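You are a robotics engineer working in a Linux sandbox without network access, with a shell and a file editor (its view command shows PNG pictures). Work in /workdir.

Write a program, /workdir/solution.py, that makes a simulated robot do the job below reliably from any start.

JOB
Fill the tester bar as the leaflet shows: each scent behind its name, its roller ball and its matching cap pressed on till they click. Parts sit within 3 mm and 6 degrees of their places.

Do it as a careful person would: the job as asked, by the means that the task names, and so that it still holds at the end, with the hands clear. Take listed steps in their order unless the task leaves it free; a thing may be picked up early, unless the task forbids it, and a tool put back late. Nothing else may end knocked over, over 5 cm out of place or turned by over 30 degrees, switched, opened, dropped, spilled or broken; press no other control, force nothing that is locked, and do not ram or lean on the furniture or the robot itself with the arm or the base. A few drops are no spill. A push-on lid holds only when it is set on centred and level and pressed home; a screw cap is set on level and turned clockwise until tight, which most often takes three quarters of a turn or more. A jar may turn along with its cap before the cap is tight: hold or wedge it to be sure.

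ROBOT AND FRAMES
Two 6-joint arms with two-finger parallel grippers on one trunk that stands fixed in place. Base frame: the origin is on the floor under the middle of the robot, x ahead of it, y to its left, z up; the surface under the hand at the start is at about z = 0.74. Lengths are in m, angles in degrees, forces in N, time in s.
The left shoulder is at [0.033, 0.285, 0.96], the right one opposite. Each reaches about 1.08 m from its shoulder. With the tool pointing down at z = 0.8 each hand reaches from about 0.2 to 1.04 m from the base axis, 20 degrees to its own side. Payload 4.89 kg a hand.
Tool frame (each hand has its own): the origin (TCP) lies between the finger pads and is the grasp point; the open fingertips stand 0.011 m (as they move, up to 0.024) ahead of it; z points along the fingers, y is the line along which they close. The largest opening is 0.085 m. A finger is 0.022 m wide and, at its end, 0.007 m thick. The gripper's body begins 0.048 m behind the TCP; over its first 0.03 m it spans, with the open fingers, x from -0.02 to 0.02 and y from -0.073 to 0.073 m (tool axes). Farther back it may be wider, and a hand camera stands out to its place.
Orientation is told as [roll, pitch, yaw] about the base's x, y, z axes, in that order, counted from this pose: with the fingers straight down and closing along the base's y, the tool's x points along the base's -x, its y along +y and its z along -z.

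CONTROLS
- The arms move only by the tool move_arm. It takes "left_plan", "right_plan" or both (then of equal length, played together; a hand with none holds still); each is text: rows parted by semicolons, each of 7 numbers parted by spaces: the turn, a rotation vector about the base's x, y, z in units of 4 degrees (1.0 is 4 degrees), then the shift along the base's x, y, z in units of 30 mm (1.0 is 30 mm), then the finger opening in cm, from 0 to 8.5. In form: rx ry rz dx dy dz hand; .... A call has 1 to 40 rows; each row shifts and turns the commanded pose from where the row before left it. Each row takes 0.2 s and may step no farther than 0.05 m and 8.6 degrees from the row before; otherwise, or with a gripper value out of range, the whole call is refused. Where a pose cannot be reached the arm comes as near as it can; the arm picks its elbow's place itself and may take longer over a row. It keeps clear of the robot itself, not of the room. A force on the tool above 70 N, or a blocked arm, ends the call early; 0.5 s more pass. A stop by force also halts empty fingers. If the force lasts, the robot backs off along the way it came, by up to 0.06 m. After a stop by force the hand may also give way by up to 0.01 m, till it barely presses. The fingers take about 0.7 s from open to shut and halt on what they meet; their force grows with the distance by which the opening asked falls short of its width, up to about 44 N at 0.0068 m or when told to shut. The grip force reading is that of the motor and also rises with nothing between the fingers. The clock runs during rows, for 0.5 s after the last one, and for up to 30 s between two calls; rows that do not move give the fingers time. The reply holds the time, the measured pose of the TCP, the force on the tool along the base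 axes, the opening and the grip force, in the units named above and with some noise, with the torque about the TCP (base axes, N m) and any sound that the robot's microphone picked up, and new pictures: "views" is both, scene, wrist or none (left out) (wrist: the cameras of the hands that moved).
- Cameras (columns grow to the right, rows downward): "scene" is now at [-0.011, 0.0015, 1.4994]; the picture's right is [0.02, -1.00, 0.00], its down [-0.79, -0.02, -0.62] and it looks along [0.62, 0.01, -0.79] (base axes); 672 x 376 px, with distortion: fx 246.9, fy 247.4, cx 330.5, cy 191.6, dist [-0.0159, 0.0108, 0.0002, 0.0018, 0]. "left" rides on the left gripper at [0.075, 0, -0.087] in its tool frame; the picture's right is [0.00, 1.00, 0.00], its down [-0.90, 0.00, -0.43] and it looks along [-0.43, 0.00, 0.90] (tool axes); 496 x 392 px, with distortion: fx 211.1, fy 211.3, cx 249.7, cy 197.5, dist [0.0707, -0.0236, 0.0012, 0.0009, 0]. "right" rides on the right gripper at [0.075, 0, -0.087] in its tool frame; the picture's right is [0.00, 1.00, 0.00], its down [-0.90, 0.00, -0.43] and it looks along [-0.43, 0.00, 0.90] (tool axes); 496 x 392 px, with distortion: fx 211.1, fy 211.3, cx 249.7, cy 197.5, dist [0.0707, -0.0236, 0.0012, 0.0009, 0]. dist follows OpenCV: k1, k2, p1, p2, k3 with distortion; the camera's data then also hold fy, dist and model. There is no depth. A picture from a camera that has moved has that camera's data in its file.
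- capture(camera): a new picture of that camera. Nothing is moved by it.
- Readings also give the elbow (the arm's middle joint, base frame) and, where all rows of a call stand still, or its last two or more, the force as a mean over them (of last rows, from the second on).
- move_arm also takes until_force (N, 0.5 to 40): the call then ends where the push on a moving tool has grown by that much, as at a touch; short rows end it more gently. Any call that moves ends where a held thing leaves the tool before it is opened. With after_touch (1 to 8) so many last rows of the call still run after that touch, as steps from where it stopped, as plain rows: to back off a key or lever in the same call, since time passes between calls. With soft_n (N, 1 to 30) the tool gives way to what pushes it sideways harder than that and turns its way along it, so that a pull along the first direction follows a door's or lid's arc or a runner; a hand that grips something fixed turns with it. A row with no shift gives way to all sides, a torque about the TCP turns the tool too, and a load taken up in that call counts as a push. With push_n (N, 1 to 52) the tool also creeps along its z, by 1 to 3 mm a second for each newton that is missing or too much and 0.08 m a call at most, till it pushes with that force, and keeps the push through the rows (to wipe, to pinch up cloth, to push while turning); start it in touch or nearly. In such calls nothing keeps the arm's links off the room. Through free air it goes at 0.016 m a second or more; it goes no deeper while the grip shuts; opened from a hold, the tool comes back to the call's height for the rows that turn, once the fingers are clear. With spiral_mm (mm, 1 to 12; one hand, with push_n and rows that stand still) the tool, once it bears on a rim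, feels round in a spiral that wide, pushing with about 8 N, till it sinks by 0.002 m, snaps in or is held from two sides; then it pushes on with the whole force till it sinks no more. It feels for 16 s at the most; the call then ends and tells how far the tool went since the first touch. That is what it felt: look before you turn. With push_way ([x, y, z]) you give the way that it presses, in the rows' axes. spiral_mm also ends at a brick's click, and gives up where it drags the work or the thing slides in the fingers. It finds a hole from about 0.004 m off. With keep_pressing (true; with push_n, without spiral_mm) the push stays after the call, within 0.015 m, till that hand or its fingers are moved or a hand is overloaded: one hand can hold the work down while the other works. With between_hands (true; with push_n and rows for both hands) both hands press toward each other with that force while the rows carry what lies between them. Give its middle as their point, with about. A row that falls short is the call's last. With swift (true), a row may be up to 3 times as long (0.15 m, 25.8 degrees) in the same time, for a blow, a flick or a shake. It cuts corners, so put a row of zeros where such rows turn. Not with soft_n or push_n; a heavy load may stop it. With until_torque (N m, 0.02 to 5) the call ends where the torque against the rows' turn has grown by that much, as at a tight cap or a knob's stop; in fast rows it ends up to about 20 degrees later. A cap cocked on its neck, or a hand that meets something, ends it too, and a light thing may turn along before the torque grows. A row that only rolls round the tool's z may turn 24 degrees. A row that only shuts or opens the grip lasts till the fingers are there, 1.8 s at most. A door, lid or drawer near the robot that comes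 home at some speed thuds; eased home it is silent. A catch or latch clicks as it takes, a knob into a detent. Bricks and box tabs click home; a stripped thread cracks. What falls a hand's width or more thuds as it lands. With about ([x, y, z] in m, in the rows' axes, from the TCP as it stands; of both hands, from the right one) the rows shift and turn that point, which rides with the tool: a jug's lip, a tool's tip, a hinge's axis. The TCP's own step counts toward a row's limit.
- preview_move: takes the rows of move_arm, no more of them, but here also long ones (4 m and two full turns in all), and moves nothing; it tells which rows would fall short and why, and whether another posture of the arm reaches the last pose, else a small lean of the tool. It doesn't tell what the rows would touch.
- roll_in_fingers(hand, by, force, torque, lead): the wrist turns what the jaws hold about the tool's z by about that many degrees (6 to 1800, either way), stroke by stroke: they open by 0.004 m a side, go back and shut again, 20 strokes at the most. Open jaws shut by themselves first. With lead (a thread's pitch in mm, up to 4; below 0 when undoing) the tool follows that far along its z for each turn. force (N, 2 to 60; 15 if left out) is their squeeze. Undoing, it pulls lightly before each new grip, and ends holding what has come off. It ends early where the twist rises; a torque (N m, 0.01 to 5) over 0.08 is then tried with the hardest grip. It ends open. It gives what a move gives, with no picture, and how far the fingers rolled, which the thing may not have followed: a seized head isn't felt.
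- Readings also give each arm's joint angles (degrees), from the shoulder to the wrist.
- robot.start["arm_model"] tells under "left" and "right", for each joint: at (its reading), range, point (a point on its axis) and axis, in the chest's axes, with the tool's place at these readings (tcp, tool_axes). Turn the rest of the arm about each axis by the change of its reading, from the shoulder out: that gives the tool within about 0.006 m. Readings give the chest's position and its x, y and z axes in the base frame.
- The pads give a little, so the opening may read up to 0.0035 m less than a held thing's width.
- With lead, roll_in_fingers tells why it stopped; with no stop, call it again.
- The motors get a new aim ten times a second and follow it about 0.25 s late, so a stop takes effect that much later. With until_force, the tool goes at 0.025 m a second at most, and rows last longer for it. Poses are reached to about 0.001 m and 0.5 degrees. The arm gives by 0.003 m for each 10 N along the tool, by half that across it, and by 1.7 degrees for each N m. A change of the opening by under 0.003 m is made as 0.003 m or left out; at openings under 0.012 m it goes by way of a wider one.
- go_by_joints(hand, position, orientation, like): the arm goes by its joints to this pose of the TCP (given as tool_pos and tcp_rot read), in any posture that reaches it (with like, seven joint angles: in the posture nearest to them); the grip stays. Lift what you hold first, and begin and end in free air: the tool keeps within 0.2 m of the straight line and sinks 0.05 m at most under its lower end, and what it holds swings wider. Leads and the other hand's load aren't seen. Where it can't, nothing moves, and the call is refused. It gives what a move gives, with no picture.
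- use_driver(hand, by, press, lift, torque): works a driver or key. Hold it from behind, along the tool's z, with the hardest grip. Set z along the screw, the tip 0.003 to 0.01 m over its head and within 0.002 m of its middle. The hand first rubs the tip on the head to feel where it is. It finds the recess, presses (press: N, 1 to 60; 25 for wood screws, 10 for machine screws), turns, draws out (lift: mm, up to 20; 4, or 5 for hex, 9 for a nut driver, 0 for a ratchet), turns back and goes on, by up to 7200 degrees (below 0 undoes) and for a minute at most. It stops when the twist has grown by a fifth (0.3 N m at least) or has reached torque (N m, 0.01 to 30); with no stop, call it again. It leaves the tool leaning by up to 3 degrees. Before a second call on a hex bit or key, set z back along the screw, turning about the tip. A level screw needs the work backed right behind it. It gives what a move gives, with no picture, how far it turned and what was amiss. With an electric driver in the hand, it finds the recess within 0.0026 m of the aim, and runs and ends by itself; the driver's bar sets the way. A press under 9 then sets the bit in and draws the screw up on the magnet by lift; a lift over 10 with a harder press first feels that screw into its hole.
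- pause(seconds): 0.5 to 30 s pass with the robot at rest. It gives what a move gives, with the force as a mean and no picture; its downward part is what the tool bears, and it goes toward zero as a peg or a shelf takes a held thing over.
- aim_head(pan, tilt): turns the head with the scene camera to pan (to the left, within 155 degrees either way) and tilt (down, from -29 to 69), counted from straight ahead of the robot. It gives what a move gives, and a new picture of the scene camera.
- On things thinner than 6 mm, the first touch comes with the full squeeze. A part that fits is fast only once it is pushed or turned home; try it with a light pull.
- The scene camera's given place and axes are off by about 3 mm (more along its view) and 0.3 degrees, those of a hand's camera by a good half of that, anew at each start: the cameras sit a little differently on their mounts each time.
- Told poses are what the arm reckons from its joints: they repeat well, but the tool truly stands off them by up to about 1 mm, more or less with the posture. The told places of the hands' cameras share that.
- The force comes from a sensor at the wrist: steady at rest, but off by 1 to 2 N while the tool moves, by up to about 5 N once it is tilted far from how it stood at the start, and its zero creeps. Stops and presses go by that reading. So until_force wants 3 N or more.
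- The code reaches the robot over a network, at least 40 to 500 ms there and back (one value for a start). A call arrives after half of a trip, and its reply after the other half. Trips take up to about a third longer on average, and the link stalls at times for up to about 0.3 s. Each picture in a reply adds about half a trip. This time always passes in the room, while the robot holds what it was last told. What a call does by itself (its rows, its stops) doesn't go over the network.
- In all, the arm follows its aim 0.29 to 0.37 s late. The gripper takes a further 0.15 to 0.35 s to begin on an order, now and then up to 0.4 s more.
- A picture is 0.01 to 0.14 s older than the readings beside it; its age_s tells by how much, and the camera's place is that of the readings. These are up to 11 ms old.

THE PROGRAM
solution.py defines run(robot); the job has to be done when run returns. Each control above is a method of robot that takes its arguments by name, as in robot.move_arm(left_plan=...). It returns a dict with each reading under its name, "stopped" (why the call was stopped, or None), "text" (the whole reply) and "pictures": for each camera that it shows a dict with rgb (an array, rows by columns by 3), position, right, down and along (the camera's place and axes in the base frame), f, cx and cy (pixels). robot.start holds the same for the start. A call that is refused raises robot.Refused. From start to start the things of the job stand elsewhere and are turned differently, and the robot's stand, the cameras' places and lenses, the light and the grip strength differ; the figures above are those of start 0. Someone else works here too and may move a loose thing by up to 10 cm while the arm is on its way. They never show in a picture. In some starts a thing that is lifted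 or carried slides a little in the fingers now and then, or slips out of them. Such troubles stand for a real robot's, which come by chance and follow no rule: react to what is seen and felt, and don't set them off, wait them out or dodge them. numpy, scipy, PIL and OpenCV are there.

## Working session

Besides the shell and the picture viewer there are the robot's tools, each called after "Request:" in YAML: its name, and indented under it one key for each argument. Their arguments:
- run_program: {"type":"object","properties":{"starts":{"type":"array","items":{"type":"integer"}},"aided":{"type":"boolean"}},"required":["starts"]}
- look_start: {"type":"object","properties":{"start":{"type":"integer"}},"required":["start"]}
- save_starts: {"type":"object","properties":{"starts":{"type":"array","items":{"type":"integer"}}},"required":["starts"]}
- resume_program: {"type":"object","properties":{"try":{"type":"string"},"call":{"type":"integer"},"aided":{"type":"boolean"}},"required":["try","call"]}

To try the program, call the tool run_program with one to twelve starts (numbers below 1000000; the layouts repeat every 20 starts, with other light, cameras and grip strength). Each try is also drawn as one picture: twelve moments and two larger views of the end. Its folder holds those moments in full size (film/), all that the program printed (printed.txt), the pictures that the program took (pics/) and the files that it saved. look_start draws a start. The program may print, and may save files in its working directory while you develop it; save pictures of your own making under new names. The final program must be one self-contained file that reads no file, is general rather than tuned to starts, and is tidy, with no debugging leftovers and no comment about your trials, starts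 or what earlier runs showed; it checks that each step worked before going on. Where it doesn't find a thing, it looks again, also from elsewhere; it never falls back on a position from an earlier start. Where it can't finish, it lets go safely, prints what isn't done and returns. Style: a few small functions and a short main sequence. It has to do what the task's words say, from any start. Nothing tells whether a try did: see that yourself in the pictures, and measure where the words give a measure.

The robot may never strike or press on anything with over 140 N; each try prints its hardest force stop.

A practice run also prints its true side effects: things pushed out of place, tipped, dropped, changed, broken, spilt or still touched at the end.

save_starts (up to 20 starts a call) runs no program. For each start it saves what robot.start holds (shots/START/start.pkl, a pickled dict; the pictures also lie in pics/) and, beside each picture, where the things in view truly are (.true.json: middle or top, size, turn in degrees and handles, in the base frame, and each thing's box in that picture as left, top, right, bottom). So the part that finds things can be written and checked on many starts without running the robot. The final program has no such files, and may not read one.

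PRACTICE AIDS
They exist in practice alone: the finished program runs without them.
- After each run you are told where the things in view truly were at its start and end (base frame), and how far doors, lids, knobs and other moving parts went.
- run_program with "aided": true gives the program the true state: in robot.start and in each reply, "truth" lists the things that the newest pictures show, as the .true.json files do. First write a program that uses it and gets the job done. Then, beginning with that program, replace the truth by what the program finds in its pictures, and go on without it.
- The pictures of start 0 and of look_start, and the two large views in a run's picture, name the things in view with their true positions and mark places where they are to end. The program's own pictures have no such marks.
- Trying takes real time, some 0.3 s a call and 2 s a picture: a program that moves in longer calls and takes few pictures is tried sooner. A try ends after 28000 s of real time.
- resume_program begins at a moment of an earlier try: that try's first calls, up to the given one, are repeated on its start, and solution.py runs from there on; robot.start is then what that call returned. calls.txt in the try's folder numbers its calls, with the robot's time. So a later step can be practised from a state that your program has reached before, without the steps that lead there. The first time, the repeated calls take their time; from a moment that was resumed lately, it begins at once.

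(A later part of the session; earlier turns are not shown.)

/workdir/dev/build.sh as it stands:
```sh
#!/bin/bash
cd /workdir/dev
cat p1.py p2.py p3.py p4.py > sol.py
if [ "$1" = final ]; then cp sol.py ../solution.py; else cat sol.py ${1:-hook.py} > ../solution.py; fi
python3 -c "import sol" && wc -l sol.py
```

```bash
cd /workdir/dev; ./build.sh final; wc -l ../solution.py; awk 'length>120' ../solution.py | wc -l; cat ../solution.py | sed -n 1,400p
```

```text
1121 sol.py
1121 ../solution.py
0
"""Fill a scent tester bar: bottles, roller balls, caps, blotter cup and header card."""
import itertools
from contextlib import suppress
from dataclasses import dataclass

import cv2
import numpy as np
from numpy.linalg import inv, norm
from scipy.spatial import cKDTree
from scipy.spatial.transform import Rotation

TABLE = 0.74
BAR_TOP = TABLE + 0.034
TRAY_TOP = TABLE + 0.0145
# A colour is a hue and the spread allowed about it, in degrees; the scents run from left to right.
SCENTS = dict(peony=(324, 32), rose=(358, 30), fern=(120, 60), lilac=(264, 42), lagoon=(216, 42), honey=(47, 26))
TAN, CRIMSON, PALE = (26, 28), (354, 36), None
UP = np.array([0.0, 0.0, 1.0])


# ---------------------------------------------------------------- geometry

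def frame(at=(0, 0, 0), turn=(0, 0, 0)):
    """A 4x4 frame from a place and a rotation vector in degrees."""
    result = np.eye(4)
    result[:3, :3] = Rotation.from_rotvec(turn, degrees=True).as_matrix()
    result[:3, 3] = at
    return result


def shifted(pose, shift, turn=(0, 0, 0)):
    """The pose turned about its own origin and shifted, both in base axes."""
    result = frame(turn=turn) @ pose
    result[:3, 3] = pose[:3, 3] + shift
    return result


def carried(pose, points):
    return np.asarray(points) @ pose[:3, :3].T + pose[:3, 3]


def unit(vector):
    return vector / norm(vector)


def heading(vector):
    return np.degrees(np.arctan2(vector[1], vector[0]))


def rings(*circles, count=32):
    """Points on circles (radius, height) about the z axis."""
    angle = np.linspace(0, 2 * np.pi, count, endpoint=False)
    return np.array([(r * np.cos(a), r * np.sin(a), z) for r, z in circles for a in angle])


def lattice(xs, ys, zs):
    return np.array(list(itertools.product(xs, ys, zs)), float)


# ---------------------------------------------------------------- pictures

class View:
    """A white-balanced picture with its camera."""

    def __init__(self, picture, mount=np.eye(4)):
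        told = np.eye(4)
        told[:3] = np.transpose([picture[k] for k in ("right", "down", "along", "position")])
        self.pose = told @ mount
        self.lens = np.array([[picture["f"], 0, picture["cx"]],
                              [0, picture["fy"], picture["cy"]], [0, 0, 1]])
        self.dist = np.array(picture["dist"], float)
        rgb = np.float32(picture["rgb"])
        light = rgb.sum(2)
        self.rgb = rgb / np.median(rgb[light >= np.percentile(light, 70)], axis=0)
        dark = np.uint8(cv2.blur(self.rgb.max(2), (3, 3)) < 0.27)
        _, regions = cv2.connectedComponents(cv2.morphologyEx(dark, cv2.MORPH_OPEN, np.ones((5, 5))))
        hand = np.isin(regions, regions[-3]) & (regions > 0)
        self.clear = np.uint8(cv2.dilate(np.uint8(hand), np.ones((5, 5))) == 0)
        self.keys, self.masks = {}, {}

    def project(self, points, pose=None):
        pose = self.pose if pose is None else pose
        local = (points - pose[:3, 3]) @ pose[:3, :3]
        x, y = np.moveaxis(np.clip(local[..., :2] / np.maximum(local[..., 2:], 1e-3), -1.9, 1.9), -1, 0)
        k1, k2, p1, p2 = self.dist[:4]
        r = x * x + y * y
        gain = 1 + np.minimum(r, 3.5) * (k1 + k2 * np.minimum(r, 3.5))
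        bent = np.stack([x * gain + 2 * p1 * x * y + p2 * (r + 2 * x * x),
                         y * gain + 2 * p2 * x * y + p1 * (r + 2 * y * y)], -1)
        return bent * self.lens.diagonal()[:2] + self.lens[:2, 2]

    def at_height(self, pixels, z):
        """Where the rays through these pixels meet a level plane."""
        flat = cv2.undistortPoints(np.float64(pixels).reshape(-1, 1, 2), self.lens, self.dist)[:, 0]
        rays = np.c_[flat, np.ones(len(flat))] @ self.pose[:3, :3].T
        return self.pose[:3, 3] + rays * ((z - self.pose[2, 3]) / np.minimum(rays[:, 2:], -1e-3))

    def key(self, colour):
        """An image that is high where the picture has this colour; PALE means small light spots."""
        if colour not in self.keys and colour is PALE:
            filled = cv2.morphologyEx(self.rgb.mean(2), cv2.MORPH_CLOSE, np.ones((3, 3)))
            self.keys = {colour: cv2.morphologyEx(filled, cv2.MORPH_TOPHAT, np.ones((25, 25)))}
        elif colour not in self.keys:
            own = cv2.cvtColor(np.float32([[[colour[0], 1, 1]]]), cv2.COLOR_HSV2RGB)[0, 0]
            own = unit(own - own.mean())
            other = np.cross(own, unit(np.ones(3))) / np.tan(np.radians(colour[1]))
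            self.keys = {colour: self.rgb @ own - abs(self.rgb @ np.float32(other))}
        return self.keys[colour]

    def mask(self, colour):
        if colour not in self.masks:
            self.masks[colour] = cv2.blur(self.key(colour), (3, 3)) > 0.04 + 0.05 * self.rgb.mean(2)
        return self.masks[colour]

    def hide(self, body):
        """Leave what a convex body covers out of account."""
        cv2.fillConvexPoly(self.clear, cv2.convexHull(np.int32(self.project(body))), 0)

    def edges(self):
        return cv2.morphologyEx(cv2.GaussianBlur(self.rgb, (0, 0), 0.8), cv2.MORPH_GRADIENT, np.ones((3, 3))).max(2)

    def near(self, points):
        """The pixels of these points, and which of them are shown from near by."""
        pixels = self.project(points)
        return pixels, (sample(self.clear, pixels) > 0) & (norm(points - self.pose[:3, 3], axis=-1) < 0.48)

    def overlap(self, colour, coloured, whole):
        """How well a body's coloured part matches a patch, from 0 to 1; None if it is out of sight."""
        outlines = [self.project(points) for points in (coloured, whole)]
        pad = int(max(2, 0.2 * np.ptp(outlines[0], axis=0).min()))
        low, high = np.int32(outlines[1].min(0)) - pad, np.int32(outlines[1].max(0)) + pad + 2
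        if (low < 0).any() or (high > self.clear.shape[::-1]).any():
            return None
        inside, body = (cv2.fillConvexPoly(np.zeros((high - low)[::-1], np.uint8),
                                           cv2.convexHull(np.int32((pixels - low) * 16)), 1, shift=4)
                        for pixels in outlines)
        window = np.s_[low[1]:high[1], low[0]:high[0]]
        clear, patch = self.clear[window], self.mask(colour)[window]
        around = (cv2.dilate(body, np.ones((2 * pad + 1,) * 2)) - body) * clear
        if (inside * clear).sum() < 0.7 * inside.sum():
            return None
        return (inside * clear * patch).sum() / (inside * clear + around * patch).sum()

    def blobs(self, colour, z):
        """The middles of the patches of this colour, taken to lie at height z."""
        _, _, stats, middles = cv2.connectedComponentsWithStats(np.uint8(self.mask(colour)))
        middles = middles[1:][stats[1:, cv2.CC_STAT_AREA] >= 12]
        return self.at_height(middles, z) if len(middles) else np.zeros((0, 3))


def sample(image, pixels):
    """The image's values at these pixels; zero outside it."""
    rows = np.array_split(np.float32(pixels).reshape(1, -1, 2), pixels.size // 60000 + 1, axis=1)
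    values = np.hstack([cv2.remap(image, row, None, cv2.INTER_LINEAR) for row in rows])
    return values.reshape(pixels.shape[:-1] + image.shape[2:])


def find_edges(view, colour, points, reach):
    """Match the outline of a convex body to the picture: points, normals, edge places, weights."""
    pixels = view.project(points)
    hull = cv2.convexHull(np.float32(pixels), returnPoints=False).ravel()
    first, second = hull, np.roll(hull, -1)
    sides = pixels[second] - pixels[first]
    length = norm(sides, axis=1) + 1e-9
    along = np.linspace(0, length.sum(), int(np.clip(length.sum() / 1.5, 4, 150)), endpoint=False)
    side = np.searchsorted(np.cumsum(length), along)
    share = ((np.cumsum(length)[side] - along) / length[side])[:, None]
    rim = points[first[side]] * share + points[second[side]] * (1 - share)
    normal = sides[side, ::-1] * (1, -1) / length[side, None]
    steps = np.arange(-reach - 1, reach + 1.1, 0.5)
    probes = view.project(rim)[:, None] + normal[:, None] * steps[:, None]
    profile = sample(view.key(colour), probes)
    fall = profile[:, :-2] - profile[:, 2:]
    peak = np.argmax(fall[:, 1:-1] * np.exp(-0.5 * (steps[2:-2] / reach) ** 2), axis=1) + 1
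    mass = np.maximum(fall - 0.5 * fall[np.arange(len(peak)), peak, None], 0)
    mass *= abs(steps[1:-1] - steps[peak + 1, None]) <= 1.5
    offset = mass @ steps[1:-1] / (mass.sum(1) + 1e-9)
    weight = np.clip(fall[np.arange(len(peak)), peak] / 0.08, 0, 1) * sample(view.clear, probes).min(1)
    return rim, normal, (view.project(rim) * normal).sum(1) + offset, weight


def fit(views, bodies, pose, slack, mount_slack=None, reaches=(4, 3, 2, 2)):
    """Move a pose, by about its slack (mm, degrees), till its bodies' outlines meet the pictures' edges.

    With mount_slack the camera's place on its mount is fitted as well.
    Returns the pose, the share of the outline that met an edge, and the mount.
    """
    slack = np.r_[slack, np.zeros(6) if mount_slack is None else mount_slack, 0.5]
    free = slack > 0

    def unpack(values):
        full = np.zeros(13)
        full[free] = values * slack[free]
        return shifted(pose, full[:3] / 1000, full[3:6]), frame(full[6:9] / 1000, full[9:12])

    def misses(values):
        now, mount = unpack(values)
        blur = values[-1] * slack[-1]
        return np.concatenate([(view.project(carried(now, rim), view.pose @ mount) * normal).sum(1) - place + blur
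                               for view, rim, normal, place, _ in edges])

    values = np.zeros(free.sum())
    for reach in reaches:
        now, mount = unpack(values)
        edges = []
        for view in views:
            placed, view.pose = view.pose, view.pose @ mount
            found = [find_edges(view, colour, carried(now, points), reach) for colour, points in bodies]
            view.pose = placed
            rim, normal, place, weight = map(np.concatenate, zip(*found))
            edges.append((view, carried(inv(now), rim), normal, place, weight))
        weight = np.concatenate([edge[-1] for edge in edges])
        for _ in range(3):
            miss = misses(values)
            trust = weight / (1 + (miss / (0.3 * reach)) ** 2)
            slope = np.transpose([(misses(values + step) - miss) / 0.01 for step in 0.01 * np.eye(len(values))])
            values = values - np.linalg.solve((slope.T * trust) @ slope + np.eye(len(values)),
                                              slope.T @ (trust * miss) + values)
    now, mount = unpack(values)
    return now, (weight * (abs(misses(values)) < 1)).sum() / max((weight > 0).sum(), 20), mount


# ---------------------------------------------------------------- the bar
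# Its frame lies in the middle of its top: x toward the back, y to the left.

SOCKETS = {scent: np.array([-0.004, 0.132 - 0.044 * i, -0.024]) for i, scent in enumerate(SCENTS)}
LABELS = [(SCENTS[scent], lattice((-0.043, -0.021), socket[1] + np.array([-0.019, 0.019]), [0]))
          for scent, socket in SOCKETS.items()]


def spot_bar(view):
    """The rough frame of the bar from its row of coloured names, or None."""
    names = np.array([points.mean(0) for _, points in LABELS])
    blobs = [view.blobs(colour, BAR_TOP) for colour, _ in LABELS]
    best, best_score = None, 3.0
    for i, j in itertools.combinations(range(len(names)), 2):
        for a, b in itertools.product(blobs[i], blobs[j]):
            if abs(norm(a - b) / norm(names[i] - names[j]) - 1) < 0.1:
                pose = frame(turn=UP * (heading(a - b) - 90))
                pose[:3, 3] = (a + b) / 2 - carried(pose, (names[i] + names[j]) / 2)
                score = sum(np.exp(-(norm(found - name, axis=1).min() / 0.012) ** 2)
                            for found, name in zip(blobs, carried(pose, names)) if len(found))
                if score > best_score:
                    best, best_score = pose, score
    return best


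def stereo(a, b):
    """Points on the things that two neighbouring views both show."""
    base, focal = b.pose[:3, 3] - a.pose[:3, 3], 240.0
    ahead = unit(np.cross(base, np.cross((0.15, 0, -1), base)))
    u, v = np.mgrid[-300:300, -260:260].transpose(0, 2, 1) / focal
    rays = u[..., None] * unit(base) + v[..., None] * np.cross(ahead, unit(base)) + ahead
    maps = [view.project(view.pose[:3, 3] + rays) for view in (a, b)]
    images = [np.uint8(np.clip(sample(cv2.GaussianBlur(view.rgb, (0, 0), 0.7), pixels) * 170, 0, 255))
              for view, pixels in zip((a, b), maps)]
    matcher = cv2.StereoSGBM_create(16, 64, 5, P1=600, P2=2400, disp12MaxDiff=1, uniquenessRatio=15,
                                    speckleWindowSize=60, speckleRange=1, mode=cv2.STEREO_SGBM_MODE_HH)
    shift = matcher.compute(*images) / 16
    textured = abs(cv2.Sobel(images[0].mean(2), cv2.CV_64F, 1, 0)) > 24
    good = (shift > 17) & textured & (cv2.erode(sample(a.clear, maps[0]), np.ones((7, 7))) > 0)
    points = a.pose[:3, 3] + rays[good] * (focal * norm(base) / shift[good])[:, None]
    return thinned(points[points[:, 2] > TABLE + 0.009], 0.003)


def thinned(points, cell):
    return points[np.unique(np.round(points / cell), axis=0, return_index=True)[1]]


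def relief(views):
    """The points above the table on which at least two pairs of views agree."""
    clouds = [stereo(a, b) for a, b in zip(views[::2], views[1::2])]
    points = np.vstack(clouds)
    votes = sum(cKDTree(cloud).query(points, distance_upper_bound=0.005)[0] < 1 for cloud in clouds if len(cloud))
    return thinned(points[votes >= 2], 0.003)


def on_edges(views, points):
    """The points that lie on an edge in most of the near views that show them."""
    hits = seen = 0
    for view in views:
        pixels, shown = view.near(points)
        hits, seen = hits + shown * (sample(view.edges(), pixels) > 0.08), seen + shown
    return points[hits >= 0.75 * np.maximum(seen, 1)]


# ---------------------------------------------------------------- the parts
# A part's frame lies in the middle of its foot, with z toward its top.

@dataclass(eq=False)
class Kind:
    name: str
    radius: float
    height: float
    band: tuple             # the stretch of its height that shows its colour when it stands
    hold: float             # the height at which the pads take it
    entry: float            # the height over its seat at which it can first touch
    short: float            # how far short of its seat it may stop and still be in
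    likeness: float         # the least likeness that counts as seeing it
    flank: tuple = None     # the mean radius and the stretch that show its colour when it lies
    foot: float = TABLE
    clicks: bool = False

    def __post_init__(self):
        self.shell = rings(*itertools.product((0, self.radius), np.linspace(0, self.height, 8)), count=16)
        self.whole = rings((self.radius, 0), (self.radius, self.height))
        radius, *stretch = self.flank or (self.radius, *self.band)
        self.coloured = {False: rings(*((self.radius, z) for z in self.band)),
                         True: rings(*((radius, z) for z in stretch))}


BOTTLE = Kind("bottle", 0.0100, 0.066, (0.022, 0.050), 0.050, 0.024, 0.015, 0.50, flank=(0.0093, 0.003, 0.051))
ROLLER = Kind("roller ball", 0.0065, 0.023, (0.0085, 0.0175), 0.018, 0.008, 0.004, 0.40, flank=(0.0056, 0, 0.021),
              foot=TABLE + 0.006, clicks=True)
CAP = Kind("cap", 0.0108, 0.032, (0, 0.032), 0.024, 0.025, 0.005, 0.60, clicks=True)
CUP = Kind("blotter cup", 0.0168, 0.089, (0, 0.056), 0.040, 0.024, 0.015, 0.33)
CARD = Kind("header card", 0.0015, 0.130, (0.122, 0.130), 0.115, 0.024, 0.012, 0.45, foot=TABLE + 0.004)
# The points that tell the top of a lying part from its foot: a wider body, a light closed end, the blotters.
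BOTTLE.telltale = lattice([0], (-0.0091, 0.0091), (0.041, 0.042, 0.043))
ROLLER.telltale = lattice([0], (-0.0054, 0.0054), (0.015, 0.016, 0.017))
CAP.telltale = rings((0.002, CAP.height), (0.005, CAP.height), count=8)
CUP.telltale = lattice([0], np.linspace(-0.012, 0.012, 13), (0.072, 0.078, 0.084))
CARD.shell = lattice([0], np.linspace(-0.085, 0.085, 29), np.linspace(0, CARD.height, 22))
ARC = np.linspace(0, np.pi, 9)
SCALLOPS = [(CRIMSON, np.c_[np.full(9, -CARD.radius), y + 0.007 * np.cos(ARC), CARD.height - 0.008 * np.sin(ARC)])
            for y in (np.arange(12) - 5.5) * 0.17 / 12]
KINDS = [BOTTLE, ROLLER, CAP, CUP, CARD]


@dataclass(eq=False)
class Part:
    name: str
    kind: Kind
    colour: tuple
    seat: np.ndarray        # where its foot belongs, in the bar's frame
    below: "Part" = None    # the part that has to be in first
    pose: np.ndarray = None
    upturned: bool = False
    done: bool = False
    tries: int = 0

    @property
    def lying(self):
        return self.pose is not None and lies(self.pose)

    @property
    def faint(self):
        """A white roller ball hardly shows when it stands on the table, so it is taken where the hand stood it."""
        return self.kind is ROLLER and not self.lying and self.pose[2, 3] < TABLE + 0.002

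    @property
    def middle(self):
        return middle_of(self.kind, self.pose)

    @property
    def hold(self):
        return carried(self.pose, UP * self.kind.hold)


@dataclass
class Offer:
    """A frame at which the pictures may show a part of this kind and colour."""
    score: float
    kind: Kind
    colour: tuple
    pose: np.ndarray

    def within(self, shell):
        return norm((shell - middle_of(self.kind, self.pose))[:, :2], axis=1).min() < 0.006

    def worth(self, offers):
        """The score, less what it costs the other part of this colour to do without the place."""
        rivals = [other for other in offers if other.colour == self.colour and other.kind is not self.kind]
        spared = [other for other in rivals if not other.within(carried(self.pose, self.kind.shell))]
        best, best_left = (max((other.score for other in group), default=0) for group in (rivals, spared))
        return self.score - best + best_left


def list_parts():
    parts = []
    for scent, socket in SOCKETS.items():
        bottle = Part(f"{scent} bottle", BOTTLE, SCENTS[scent], socket)
        roller = Part(f"{scent} roller ball", ROLLER, PALE, socket + UP * 0.058, bottle)
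        parts += [bottle, roller, Part(f"{scent} cap", CAP, SCENTS[scent], socket + UP * 0.056, roller)]
    return parts + [Part(CUP.name, CUP, TAN, np.array([0.0015, -0.1335, -0.024])),
                    Part(CARD.name, CARD, CRIMSON, np.array([0.0355, 0.022, -0.024]))]


def lies(pose):
    return bool(abs(pose[2, 2]) < 0.5)


def middle_of(kind, pose):
    """The middle of the coloured stretch of a part with this frame."""
    return carried(pose, kind.coloured[lies(pose)].mean(0))


def overlaps(views, kind, colour, pose):
    coloured = carried(pose, kind.coloured[lies(pose)])
    whole = coloured if lies(pose) else carried(pose, kind.whole)
```

```bash
cd /workdir; sed -n 400,770p solution.py
```

```text
    whole = coloured if lies(pose) else carried(pose, kind.whole)
    return np.array([view.overlap(colour, coloured, whole) for view in views], float)


def likeness(views, kind, colour, pose):
    """The overlap with the pictures in the better half of the views that show the place."""
    seen = overlaps(views, kind, colour, pose)
    seen = np.sort(seen[seen >= 0])[::-1]
    count = max(1, min(2, len(views)), (len(seen) + 1) // 2)
    return seen[:count].sum() / count


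def outlined(views, kind, colour, pose):
    """The share of such a part's outline that meets an edge in these views."""
    return fit(views, [(colour, kind.coloured[lies(pose)])], pose, (1, 1, 0.1, 0, 0, 1), reaches=(2,))[1]


def resting(kind, spot, toward=None):
    """The frame of a part that stands on a spot, or lies on it with its top toward a heading."""
    if toward is None:
        return frame(spot)
    pose = frame(turn=UP * toward) @ frame(turn=(0, 90, 0))
    return shifted(pose, spot + UP * kind.radius - middle_of(kind, pose))


def search(views, kind, colour, spots, lying, keep):
    """The frames on these spots that look most like such a part, as (likeness, frame)."""
    guesses = [resting(kind, spot, toward) for spot in spots for toward in ((0, 45, 90, 135) if lying else (None,))]
    scores = [likeness(views, kind, colour, pose) for pose in guesses]
    found = []
    for score, pose in sorted(zip(scores, guesses), key=lambda item: -item[0]):
        if len(found) == keep or score < 0.25:
            break
        if all(norm(middle_of(kind, pose) - middle_of(kind, other)) > 0.015 for _, other in found):
            good = list(itertools.compress(views, overlaps(views, kind, colour, pose) > 0.5 * score))
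            pose, _, _ = fit(good, [(colour, kind.coloured[lying])], pose, (5, 5, 0.5, 0, 0, 20 * lying))
            found.append((likeness(views, kind, colour, pose), pose))
    return [(score, pose) for score, pose in found if score > kind.likeness]


def spot_coloured(views, kind, colour, allowed):
    """Where a coloured part may stand or lie on the table, as (score, frame)."""
    for lying in (False, True):
        rise = kind.radius if lying else np.mean(kind.band)
        spots = thinned(np.vstack([view.blobs(colour, TABLE + rise) for view in views]), 0.006)
        for score, pose in search(views, kind, colour, filter(allowed, spots - UP * rise), lying, 4):
            best = [views[i] for i in np.argsort(-overlaps(views, kind, colour, pose))[:8]]
            if score > 0.6 or not lying:
                yield score + 0.5 * outlined(best, kind, colour, pose) - 0.08 * (lying and kind is not CAP), pose


def pale_spots(views, z):
    """Small white things at this height, as (how light, place), from the plan view that the pictures agree on."""
    xs, ys = np.arange(0.26, 0.95, 0.0015), np.arange(-0.6, 0.55, 0.0015)
    grid = lattice(xs, ys, [z]).reshape(len(xs), len(ys), 3)
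    layers = []
    for view in views:
        pixels, shown = view.near(grid)
        layers.append(np.ma.array(sample(2 * view.rgb.min(2) - view.rgb.max(2), pixels), mask=~shown))
    layers = np.ma.array(layers)
    plan = np.float32(np.ma.median(layers, axis=0).filled(0))
    plan = cv2.morphologyEx(plan, cv2.MORPH_CLOSE, np.ones((5, 5)))
    strokes = [cv2.line(np.zeros((21, 21), np.uint8), (10 - dx, 10 - dy), (10 + dx, 10 + dy), 1)
               for dx, dy in np.int32(np.round(rings((10, 0), count=24)[:12, :2]))]
    ground = np.max([cv2.morphologyEx(plan, cv2.MORPH_OPEN, stroke) for stroke in strokes], axis=0)
    light = cv2.GaussianBlur(plan - ground, (0, 0), 2)
    peaks = (light == cv2.dilate(light, np.ones((11, 11)))) & (light > 0.01) & (layers.count(0) >= 6)
    return sorted(zip(light[peaks], grid[peaks]), key=lambda peak: -peak[0])


def spot_rollers(views, allowed):
    """Where roller balls may stand in their tray, or lie on it or on the table, as (score, frame)."""
    for floor in (TRAY_TOP, TABLE):
        for light, spot in [peak for peak in pale_spots(views, floor + 0.008) if allowed(peak[1])][:30]:
            near = [view for view in views if view.near(spot[None])[1].all()]
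            found = search(near, ROLLER, PALE, [np.r_[spot[:2], floor]], True, 1)
            if floor == TRAY_TOP and not any(score > 0.66 for score, _ in found):
                found = search(near, ROLLER, PALE, [np.r_[spot[:2], ROLLER.foot]], False, 1)
            for score, pose in found:
                if (share := outlined(near, ROLLER, PALE, pose)) > 0.45:
                    yield score + share + 2 * light, pose


def spot_card(views):
    """The rough frame of the header card, with x toward its back, from its crimson top edge; or None."""
    xs, ys, height = np.arange(0.25, 1.05, 0.002), np.arange(-0.55, 0.55, 0.002), CARD.height - 0.003
    grid = lattice(xs, ys, [CARD.foot + height]).reshape(len(xs), len(ys), 3)
    votes = np.minimum(sum(sample(np.float32(view.mask(CRIMSON)), view.project(grid)) for view in views) / 4, 1)
    patch = np.moveaxis(np.mgrid[-55:56, -55:56, :1][..., 0], 0, -1) * 0.002
    best, best_score = None, 0.35
    for turn in range(-70, 71, 2):
        across, along, _ = np.moveaxis(abs(carried(frame(turn=-UP * turn), patch)), -1, 0)
        line, beyond = (across < 0.003) & (along < 0.085), (across < 0.003) & (abs(along - 0.095) < 0.01)
        beside = (abs(across - 0.012) < 0.003) & (along < 0.085)
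        score = cv2.filter2D(votes, -1, (np.float32(line) - beyond - 0.35 * beside) / line.sum())
        if score.max() > best_score:
            best, best_score = frame(grid.reshape(-1, 3)[score.argmax()] - UP * height, UP * turn), score.max()
    return best


def refit(views, part):
    """Correct a part's frame by these views, and tell whether they show it there."""
    kind = part.kind
    if kind is CARD:
        views = [view for view in views if carried(inv(part.pose), view.pose[:3, 3])[0] < -0.05]
        if not views:
            return False
        part.pose, score, _ = fit(views, SCALLOPS, part.pose, (3, 3, 0.3, 0, 0, 2))
    else:
        slack = (4, 4, 2 if kind is BOTTLE and not part.lying else 0.1, 0, 0, 15 * part.lying)
        bodies = [(part.colour, kind.coloured[part.lying])]
        part.pose, _, _ = fit(views, bodies, part.pose, slack, reaches=(6, 4, 3, 2, 2))
        score = likeness(views[-1:], kind, part.colour, part.pose)
    return score > 0.75 * kind.likeness


def top_shows(view, part, pose):
    """How strongly a view shows the telltale of a lying part's top where this frame has it."""
    probes = view.project(carried(pose, part.kind.telltale))
    if part.kind is CAP:
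        facing = carried(inv(pose), view.pose[:3, 3])[2] > 0
        return facing * np.median(sample(view.rgb.mean(2), probes))
    return sample(view.edges() if part.kind is CUP else view.key(part.colour), probes).mean()


def shows_hollow(views, pose):
    """Whether a standing cap shows a dark hollow within its rim, and so stands upside down."""
    ratios = []
    for view in views:
        pixels, shown = view.near(carried(pose, [CAP.telltale, rings((0.0095, CAP.height), count=16)]))
        if shown.all():
            inside, rim = np.median(sample(view.rgb.max(2), pixels), axis=1)
            ratios.append(inside / rim)
    return np.median(ratios or [1]) < 0.7


def right_way_round(views, part):
    """A lying part's frame, or that frame end for end, whichever these views bear out."""
    poses = part.pose, part.pose @ frame(2 * part.kind.coloured[True].mean(0), (180, 0, 0))
    return max(poses, key=lambda pose: sum(top_shows(view, part, pose) for view in views))


# ---------------------------------------------------------------- the arms

WIDE = 0.085
TIPS = 0.023                # how far the fingertips stand ahead of the TCP
TRAVEL = TABLE + 0.215      # the height of the TCP at which a hand and its load clear the table's things
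DOWN = np.diag([-1.0, 1.0, -1.0])
STILL = np.zeros(3)


class Setback(Exception):
    """A step that did not work out."""


def tool(at, yaw=0, pitch=0, roll=0):
    pose = frame(at)
    pose[:3, :3] = Rotation.from_euler("xyz", (roll, pitch, yaw), degrees=True).as_matrix() @ DOWN
    return pose


def angles(pose):
    """The roll, pitch and yaw of a pose of the tool."""
    return Rotation.from_matrix(pose[:3, :3] @ DOWN).as_euler("xyz", degrees=True)


def raised(pose, z=TRAVEL):
    return shifted(pose, UP * max(0, z - pose[2, 3]))


def rows_between(start, goal):
    """The rows of (turn, shift) that lead from one pose of the tool to another."""
    first, last, shift = angles(start), angles(goal), goal[:3, 3] - start[:3, 3]
    count = int(max(norm(shift) / 0.04, abs(last - first).sum() / 8)) + 1
    way = Rotation.from_euler("xyz", np.linspace(first, last, count + 1), degrees=True)
    return [(turn, shift / count) for turn in (way[1:] * way[:-1].inv()).as_rotvec(degrees=True)]


def clearance(points, pose, opening):
    """How far the hand keeps from the nearest few of these points; below zero it meets them."""
    points = points[points[:, 2] > carried(pose, [(-0.011, 0, TIPS), (0.011, 0, TIPS)])[:, 2].min() + 0.002]
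    x, y, z = carried(inv(pose), points).T
    boxes = [(-0.011, 0.011, opening / 2 + 0.007, TIPS), (-0.011, 0.011, opening / 2 + 0.013, 0.016),
             (-0.02, 0.02, opening / 2 + 0.03, -0.018), (-0.02, 0.02, opening / 2 + 0.042, -0.03),
             (-0.02, 0.02, 0.066, -0.05), (-0.056, 0.1, 0.045, -0.081)]
    beyond = np.array([(np.maximum(low - x, x - high), abs(y) - side, z - end) for low, high, side, end in boxes])
    gaps = (norm(np.maximum(beyond, 0), axis=1) + np.minimum(beyond.max(1), 0)).min(0)
    return np.partition(np.r_[gaps, 1, 1, 1], 2)[2]


class Arm:
    def __init__(self, robot, side):
        self.robot, self.side, self.sign = robot, side, 1 if side == "left" else -1
        self.mount, self.opening, self.clicks = np.eye(4), WIDE, 0
        self.source = None  # the pose at which the hand took what it holds
        self.read(robot.start)

    def read(self, reply):
        self.pose = tool(reply[f"{self.side}_tool_pos"], *reply[f"{self.side}_tcp_rot"][::-1])
        self.width = reply[f"{self.side}_gripper_width"]
        self.push = reply[f"{self.side}_ft_force"][2]
        self.clicks += "snap" in str(reply.get("heard"))

    def look(self):
        return View(self.robot.capture(camera=self.side)["pictures"][self.side], self.mount)

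    def look_from(self, pose):
        """A view from this pose, with the empty fingers wide open."""
        self.move(raised(self.pose))
        self.opening = WIDE
        self.travel(pose)
        if self.width < WIDE - 0.005:
            self.grip(WIDE)
        return self.look()

    def reaches(self, pose):
        """Whether the arm is neither stretched, folded nor wound up at this pose, and clear of the robot."""
        wrist, yaw = carried(pose, (0, 0, -0.242)), self.sign * angles(pose)[2]
        ahead, aside = wrist[0], self.sign * wrist[1]
        wrist = wrist - (0.06, 0.42 * self.sign, 0.96)
        out = np.sqrt(max(wrist[:2] @ wrist[:2] - 0.133 ** 2, 0))
        lean = np.arctan2(pose[:2, 2] @ unit(wrist[:2]), -pose[2, 2])
        span = np.hypot(out - 0.1 * np.cos(lean), wrist[2] - 0.1 * np.sin(lean))
        return (0.25 < span < 0.805 and (-170 if aside < 0.4 else -130) < yaw < 121
                and ahead > (0.2 if abs(aside) < 0.14 else 0.34) and aside > -0.33)

    def play(self, rows, **options):
        """Run rows of (turn, shift), and tell whether they ended at a touch that was asked for."""
        for first in range(0, len(rows), 40):
            plan = ";".join(" ".join(f"{value:.4f}" for value in (*turn / 4, *shift / 0.03, self.opening * 100))
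                            for turn, shift in rows[first:first + 40])
            reply = self.robot.move_arm(**{f"{self.side}_plan": plan}, views="none", **options)
            self.read(reply)
            if reply["stopped"] and "as much as was asked" not in reply["stopped"]:
                raise Setback(reply["stopped"])
            if reply["stopped"]:
                return True
        return False

    def move(self, goal):
        for tolerance in (1, 2, 3):
            if (norm(goal[:3, 3] - self.pose[:3, 3]) < 0.001 * tolerance
                    and abs(angles(goal) - angles(self.pose)).max() < 0.5 * tolerance):
                return
            self.play(rows_between(self.pose, goal))
        if norm(goal[:3, 3] - self.pose[:3, 3]) > 0.005:
            raise Setback(f"the {self.side} arm falls short")

    def travel(self, goal, z=TRAVEL):
        """Go up, across and down."""
        for pose in (raised(self.pose, z), raised(goal, z), goal):
            self.move(pose)

    def settle(self, goal, point):
        """Bring a point that rides with the tool closely over where the goal pose has it."""
        self.move(goal)
        for _ in range(3):
            miss = carried(goal, point) - carried(self.pose, point)
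            if norm(miss[:2]) > 0.0005:
                self.play([(STILL, 0.7 * miss)])

    def lower(self, depth, force, step=0.002):
        """Go straight down till the tool bears with that force, and tell whether it does."""
        count = int(abs(depth) / step) + 1
        return self.play([(STILL, -UP * depth / count)] * count, until_force=force)

    def grip(self, opening):
        self.opening, self.source = opening, None
        self.play([(STILL, STILL)])

    def let_go(self):
        self.grip(max(self.width + 0.013, 0.026))

    def holds(self):
        return self.source is not None and self.width > 0.001

    def park(self):
        self.travel(tool((0.45, 0.5 * self.sign, 1.05)))


# ---------------------------------------------------------------- the bench

BAR_SHELL = lattice(np.linspace(-0.048, 0.048, 17), np.linspace(-0.162, 0.162, 55), [0])


class Bench:
    """The robot, and what it knows of the bar, the parts and the other things on the table."""

    def __init__(self, robot):
        self.robot, self.parts = robot, list_parts()
        self.arms = [Arm(robot, "left"), Arm(robot, "right")]
        self.bar, self.clutter, self.busy, self.surveys = None, None, None, 0
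        self.misses = []    # the kinds and places of the tries that failed

    def use(self, arm):
        """Park the other arm, so that this one has the table."""
        if self.busy is not arm:
            self.arms[arm is self.arms[0]].park()
            self.busy = arm
        return arm

    def find_bar(self):
        """Spot the bar with the head's camera, or else with a hand's."""
        self.bar = spot_bar(View(self.robot.start["pictures"]["scene"]))
        for x, y in itertools.product((0.55, 0.7, 0.4), (0, -0.15, 0.15)):
            if self.bar is None:
                arm = self.use(self.arms[y <= 0])
                self.bar = spot_bar(arm.look_from(tool((x, y, TABLE + 0.28))))
        if self.bar is None:
            raise Setback("the bar is not to be seen")

    def calibrate(self, arm):
        """Find how a hand's camera sits on its mount, by looking at the bar's names from several sides."""
        self.use(arm)
        for _ in range(3):
            views = []
            for yaw, offset in ((0, (0, 0, 0.216)), (0, (0.01, 0, 0.126)),
                                (70, (-0.02, 0.02, 0.126)), (-70, (-0.02, -0.02, 0.126))):
                arm.travel(tool(self.bar[:3, 3] + offset, yaw), TABLE + 0.16)
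                views.append(arm.look())
            rough = spot_bar(views[0])
            if rough is not None:
                self.bar, share, mount = fit(views, LABELS, rough, (10, 10, 0.3, 0, 0, 3),
                                             (3, 3, 3, 0.3, 0.3, 0.3), (6, 4, 3, 2, 2))
                if share > 0.8:
                    arm.mount = arm.mount @ mount
                    return
        raise Setback("the names on the bar are not to be made out")

    def sight_bar(self, views):
        """Correct the bar's frame by these views, and tell whether they show it."""
        for rough in itertools.chain([self.bar], map(spot_bar, views)):
            if rough is not None:
                pose, share, _ = fit(views, LABELS, rough, (5, 5, 0.1, 0, 0, 2), reaches=(5, 3, 2, 2))
                if share > 0.7:
                    self.bar = pose
                    for part in self.parts:
                        if part.done:
                            part.pose = pose @ frame(part.seat)
                    return True
        return False

    def scan(self):
        """Pairs of pictures from all over the table, taken from other places each time."""
        views, nudge = [], 0.04 * np.array([np.sin(2.4 * self.surveys), np.sin(1.5 * self.surveys)])
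        self.surveys += 1
        rows = [(-0.20, -0.06, 0.08, 0.22), (0.22, 0.08, -0.06, -0.20)]
        stations = [self.bar[:2, 3] + nudge + (dx, dy) for i, dy in enumerate((0.30, 0.12, -0.06, -0.26))
                    for dx in rows[i % 2]]
        for arm in sorted(self.arms, key=lambda arm: arm is not self.busy):
            for x, y in stations:
                if (y > 0) == (arm.sign > 0):
                    poses = [[tool((x + dx + step, y + step, TABLE + 0.26)) for step in (-0.014, 0.014)]
                             for dx in (0, -0.03, 0.03, -0.06, 0.06, -0.09, -0.12)]
                    for pose in next((pair for pair in poses if all(map(arm.reaches, pair))), []):
                        views.append(self.use(arm).look_from(pose))
        return views

    def survey(self):
        """Find the bar, the parts that are still to do, and what else stands on the table."""
        views = self.scan()
        near = sorted(views, key=lambda view: norm(view.pose[:2, 3] - self.bar[:2, 3] + (0.1, 0)))
        if not self.sight_bar(near[:4]):
            raise Setback("the bar is not to be seen")
        self.locate(views)
        cloud, known = relief(views), np.vstack([carried(self.bar, BAR_SHELL)] + self.shells())
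        self.clutter = on_edges(views, cloud[cKDTree(known).query(cloud)[0] > 0.013])

    def loose(self, spot):
        """Whether a spot lies around the bar, where its parts are laid out."""
        x, y, _ = abs(carried(inv(self.bar), spot))
```

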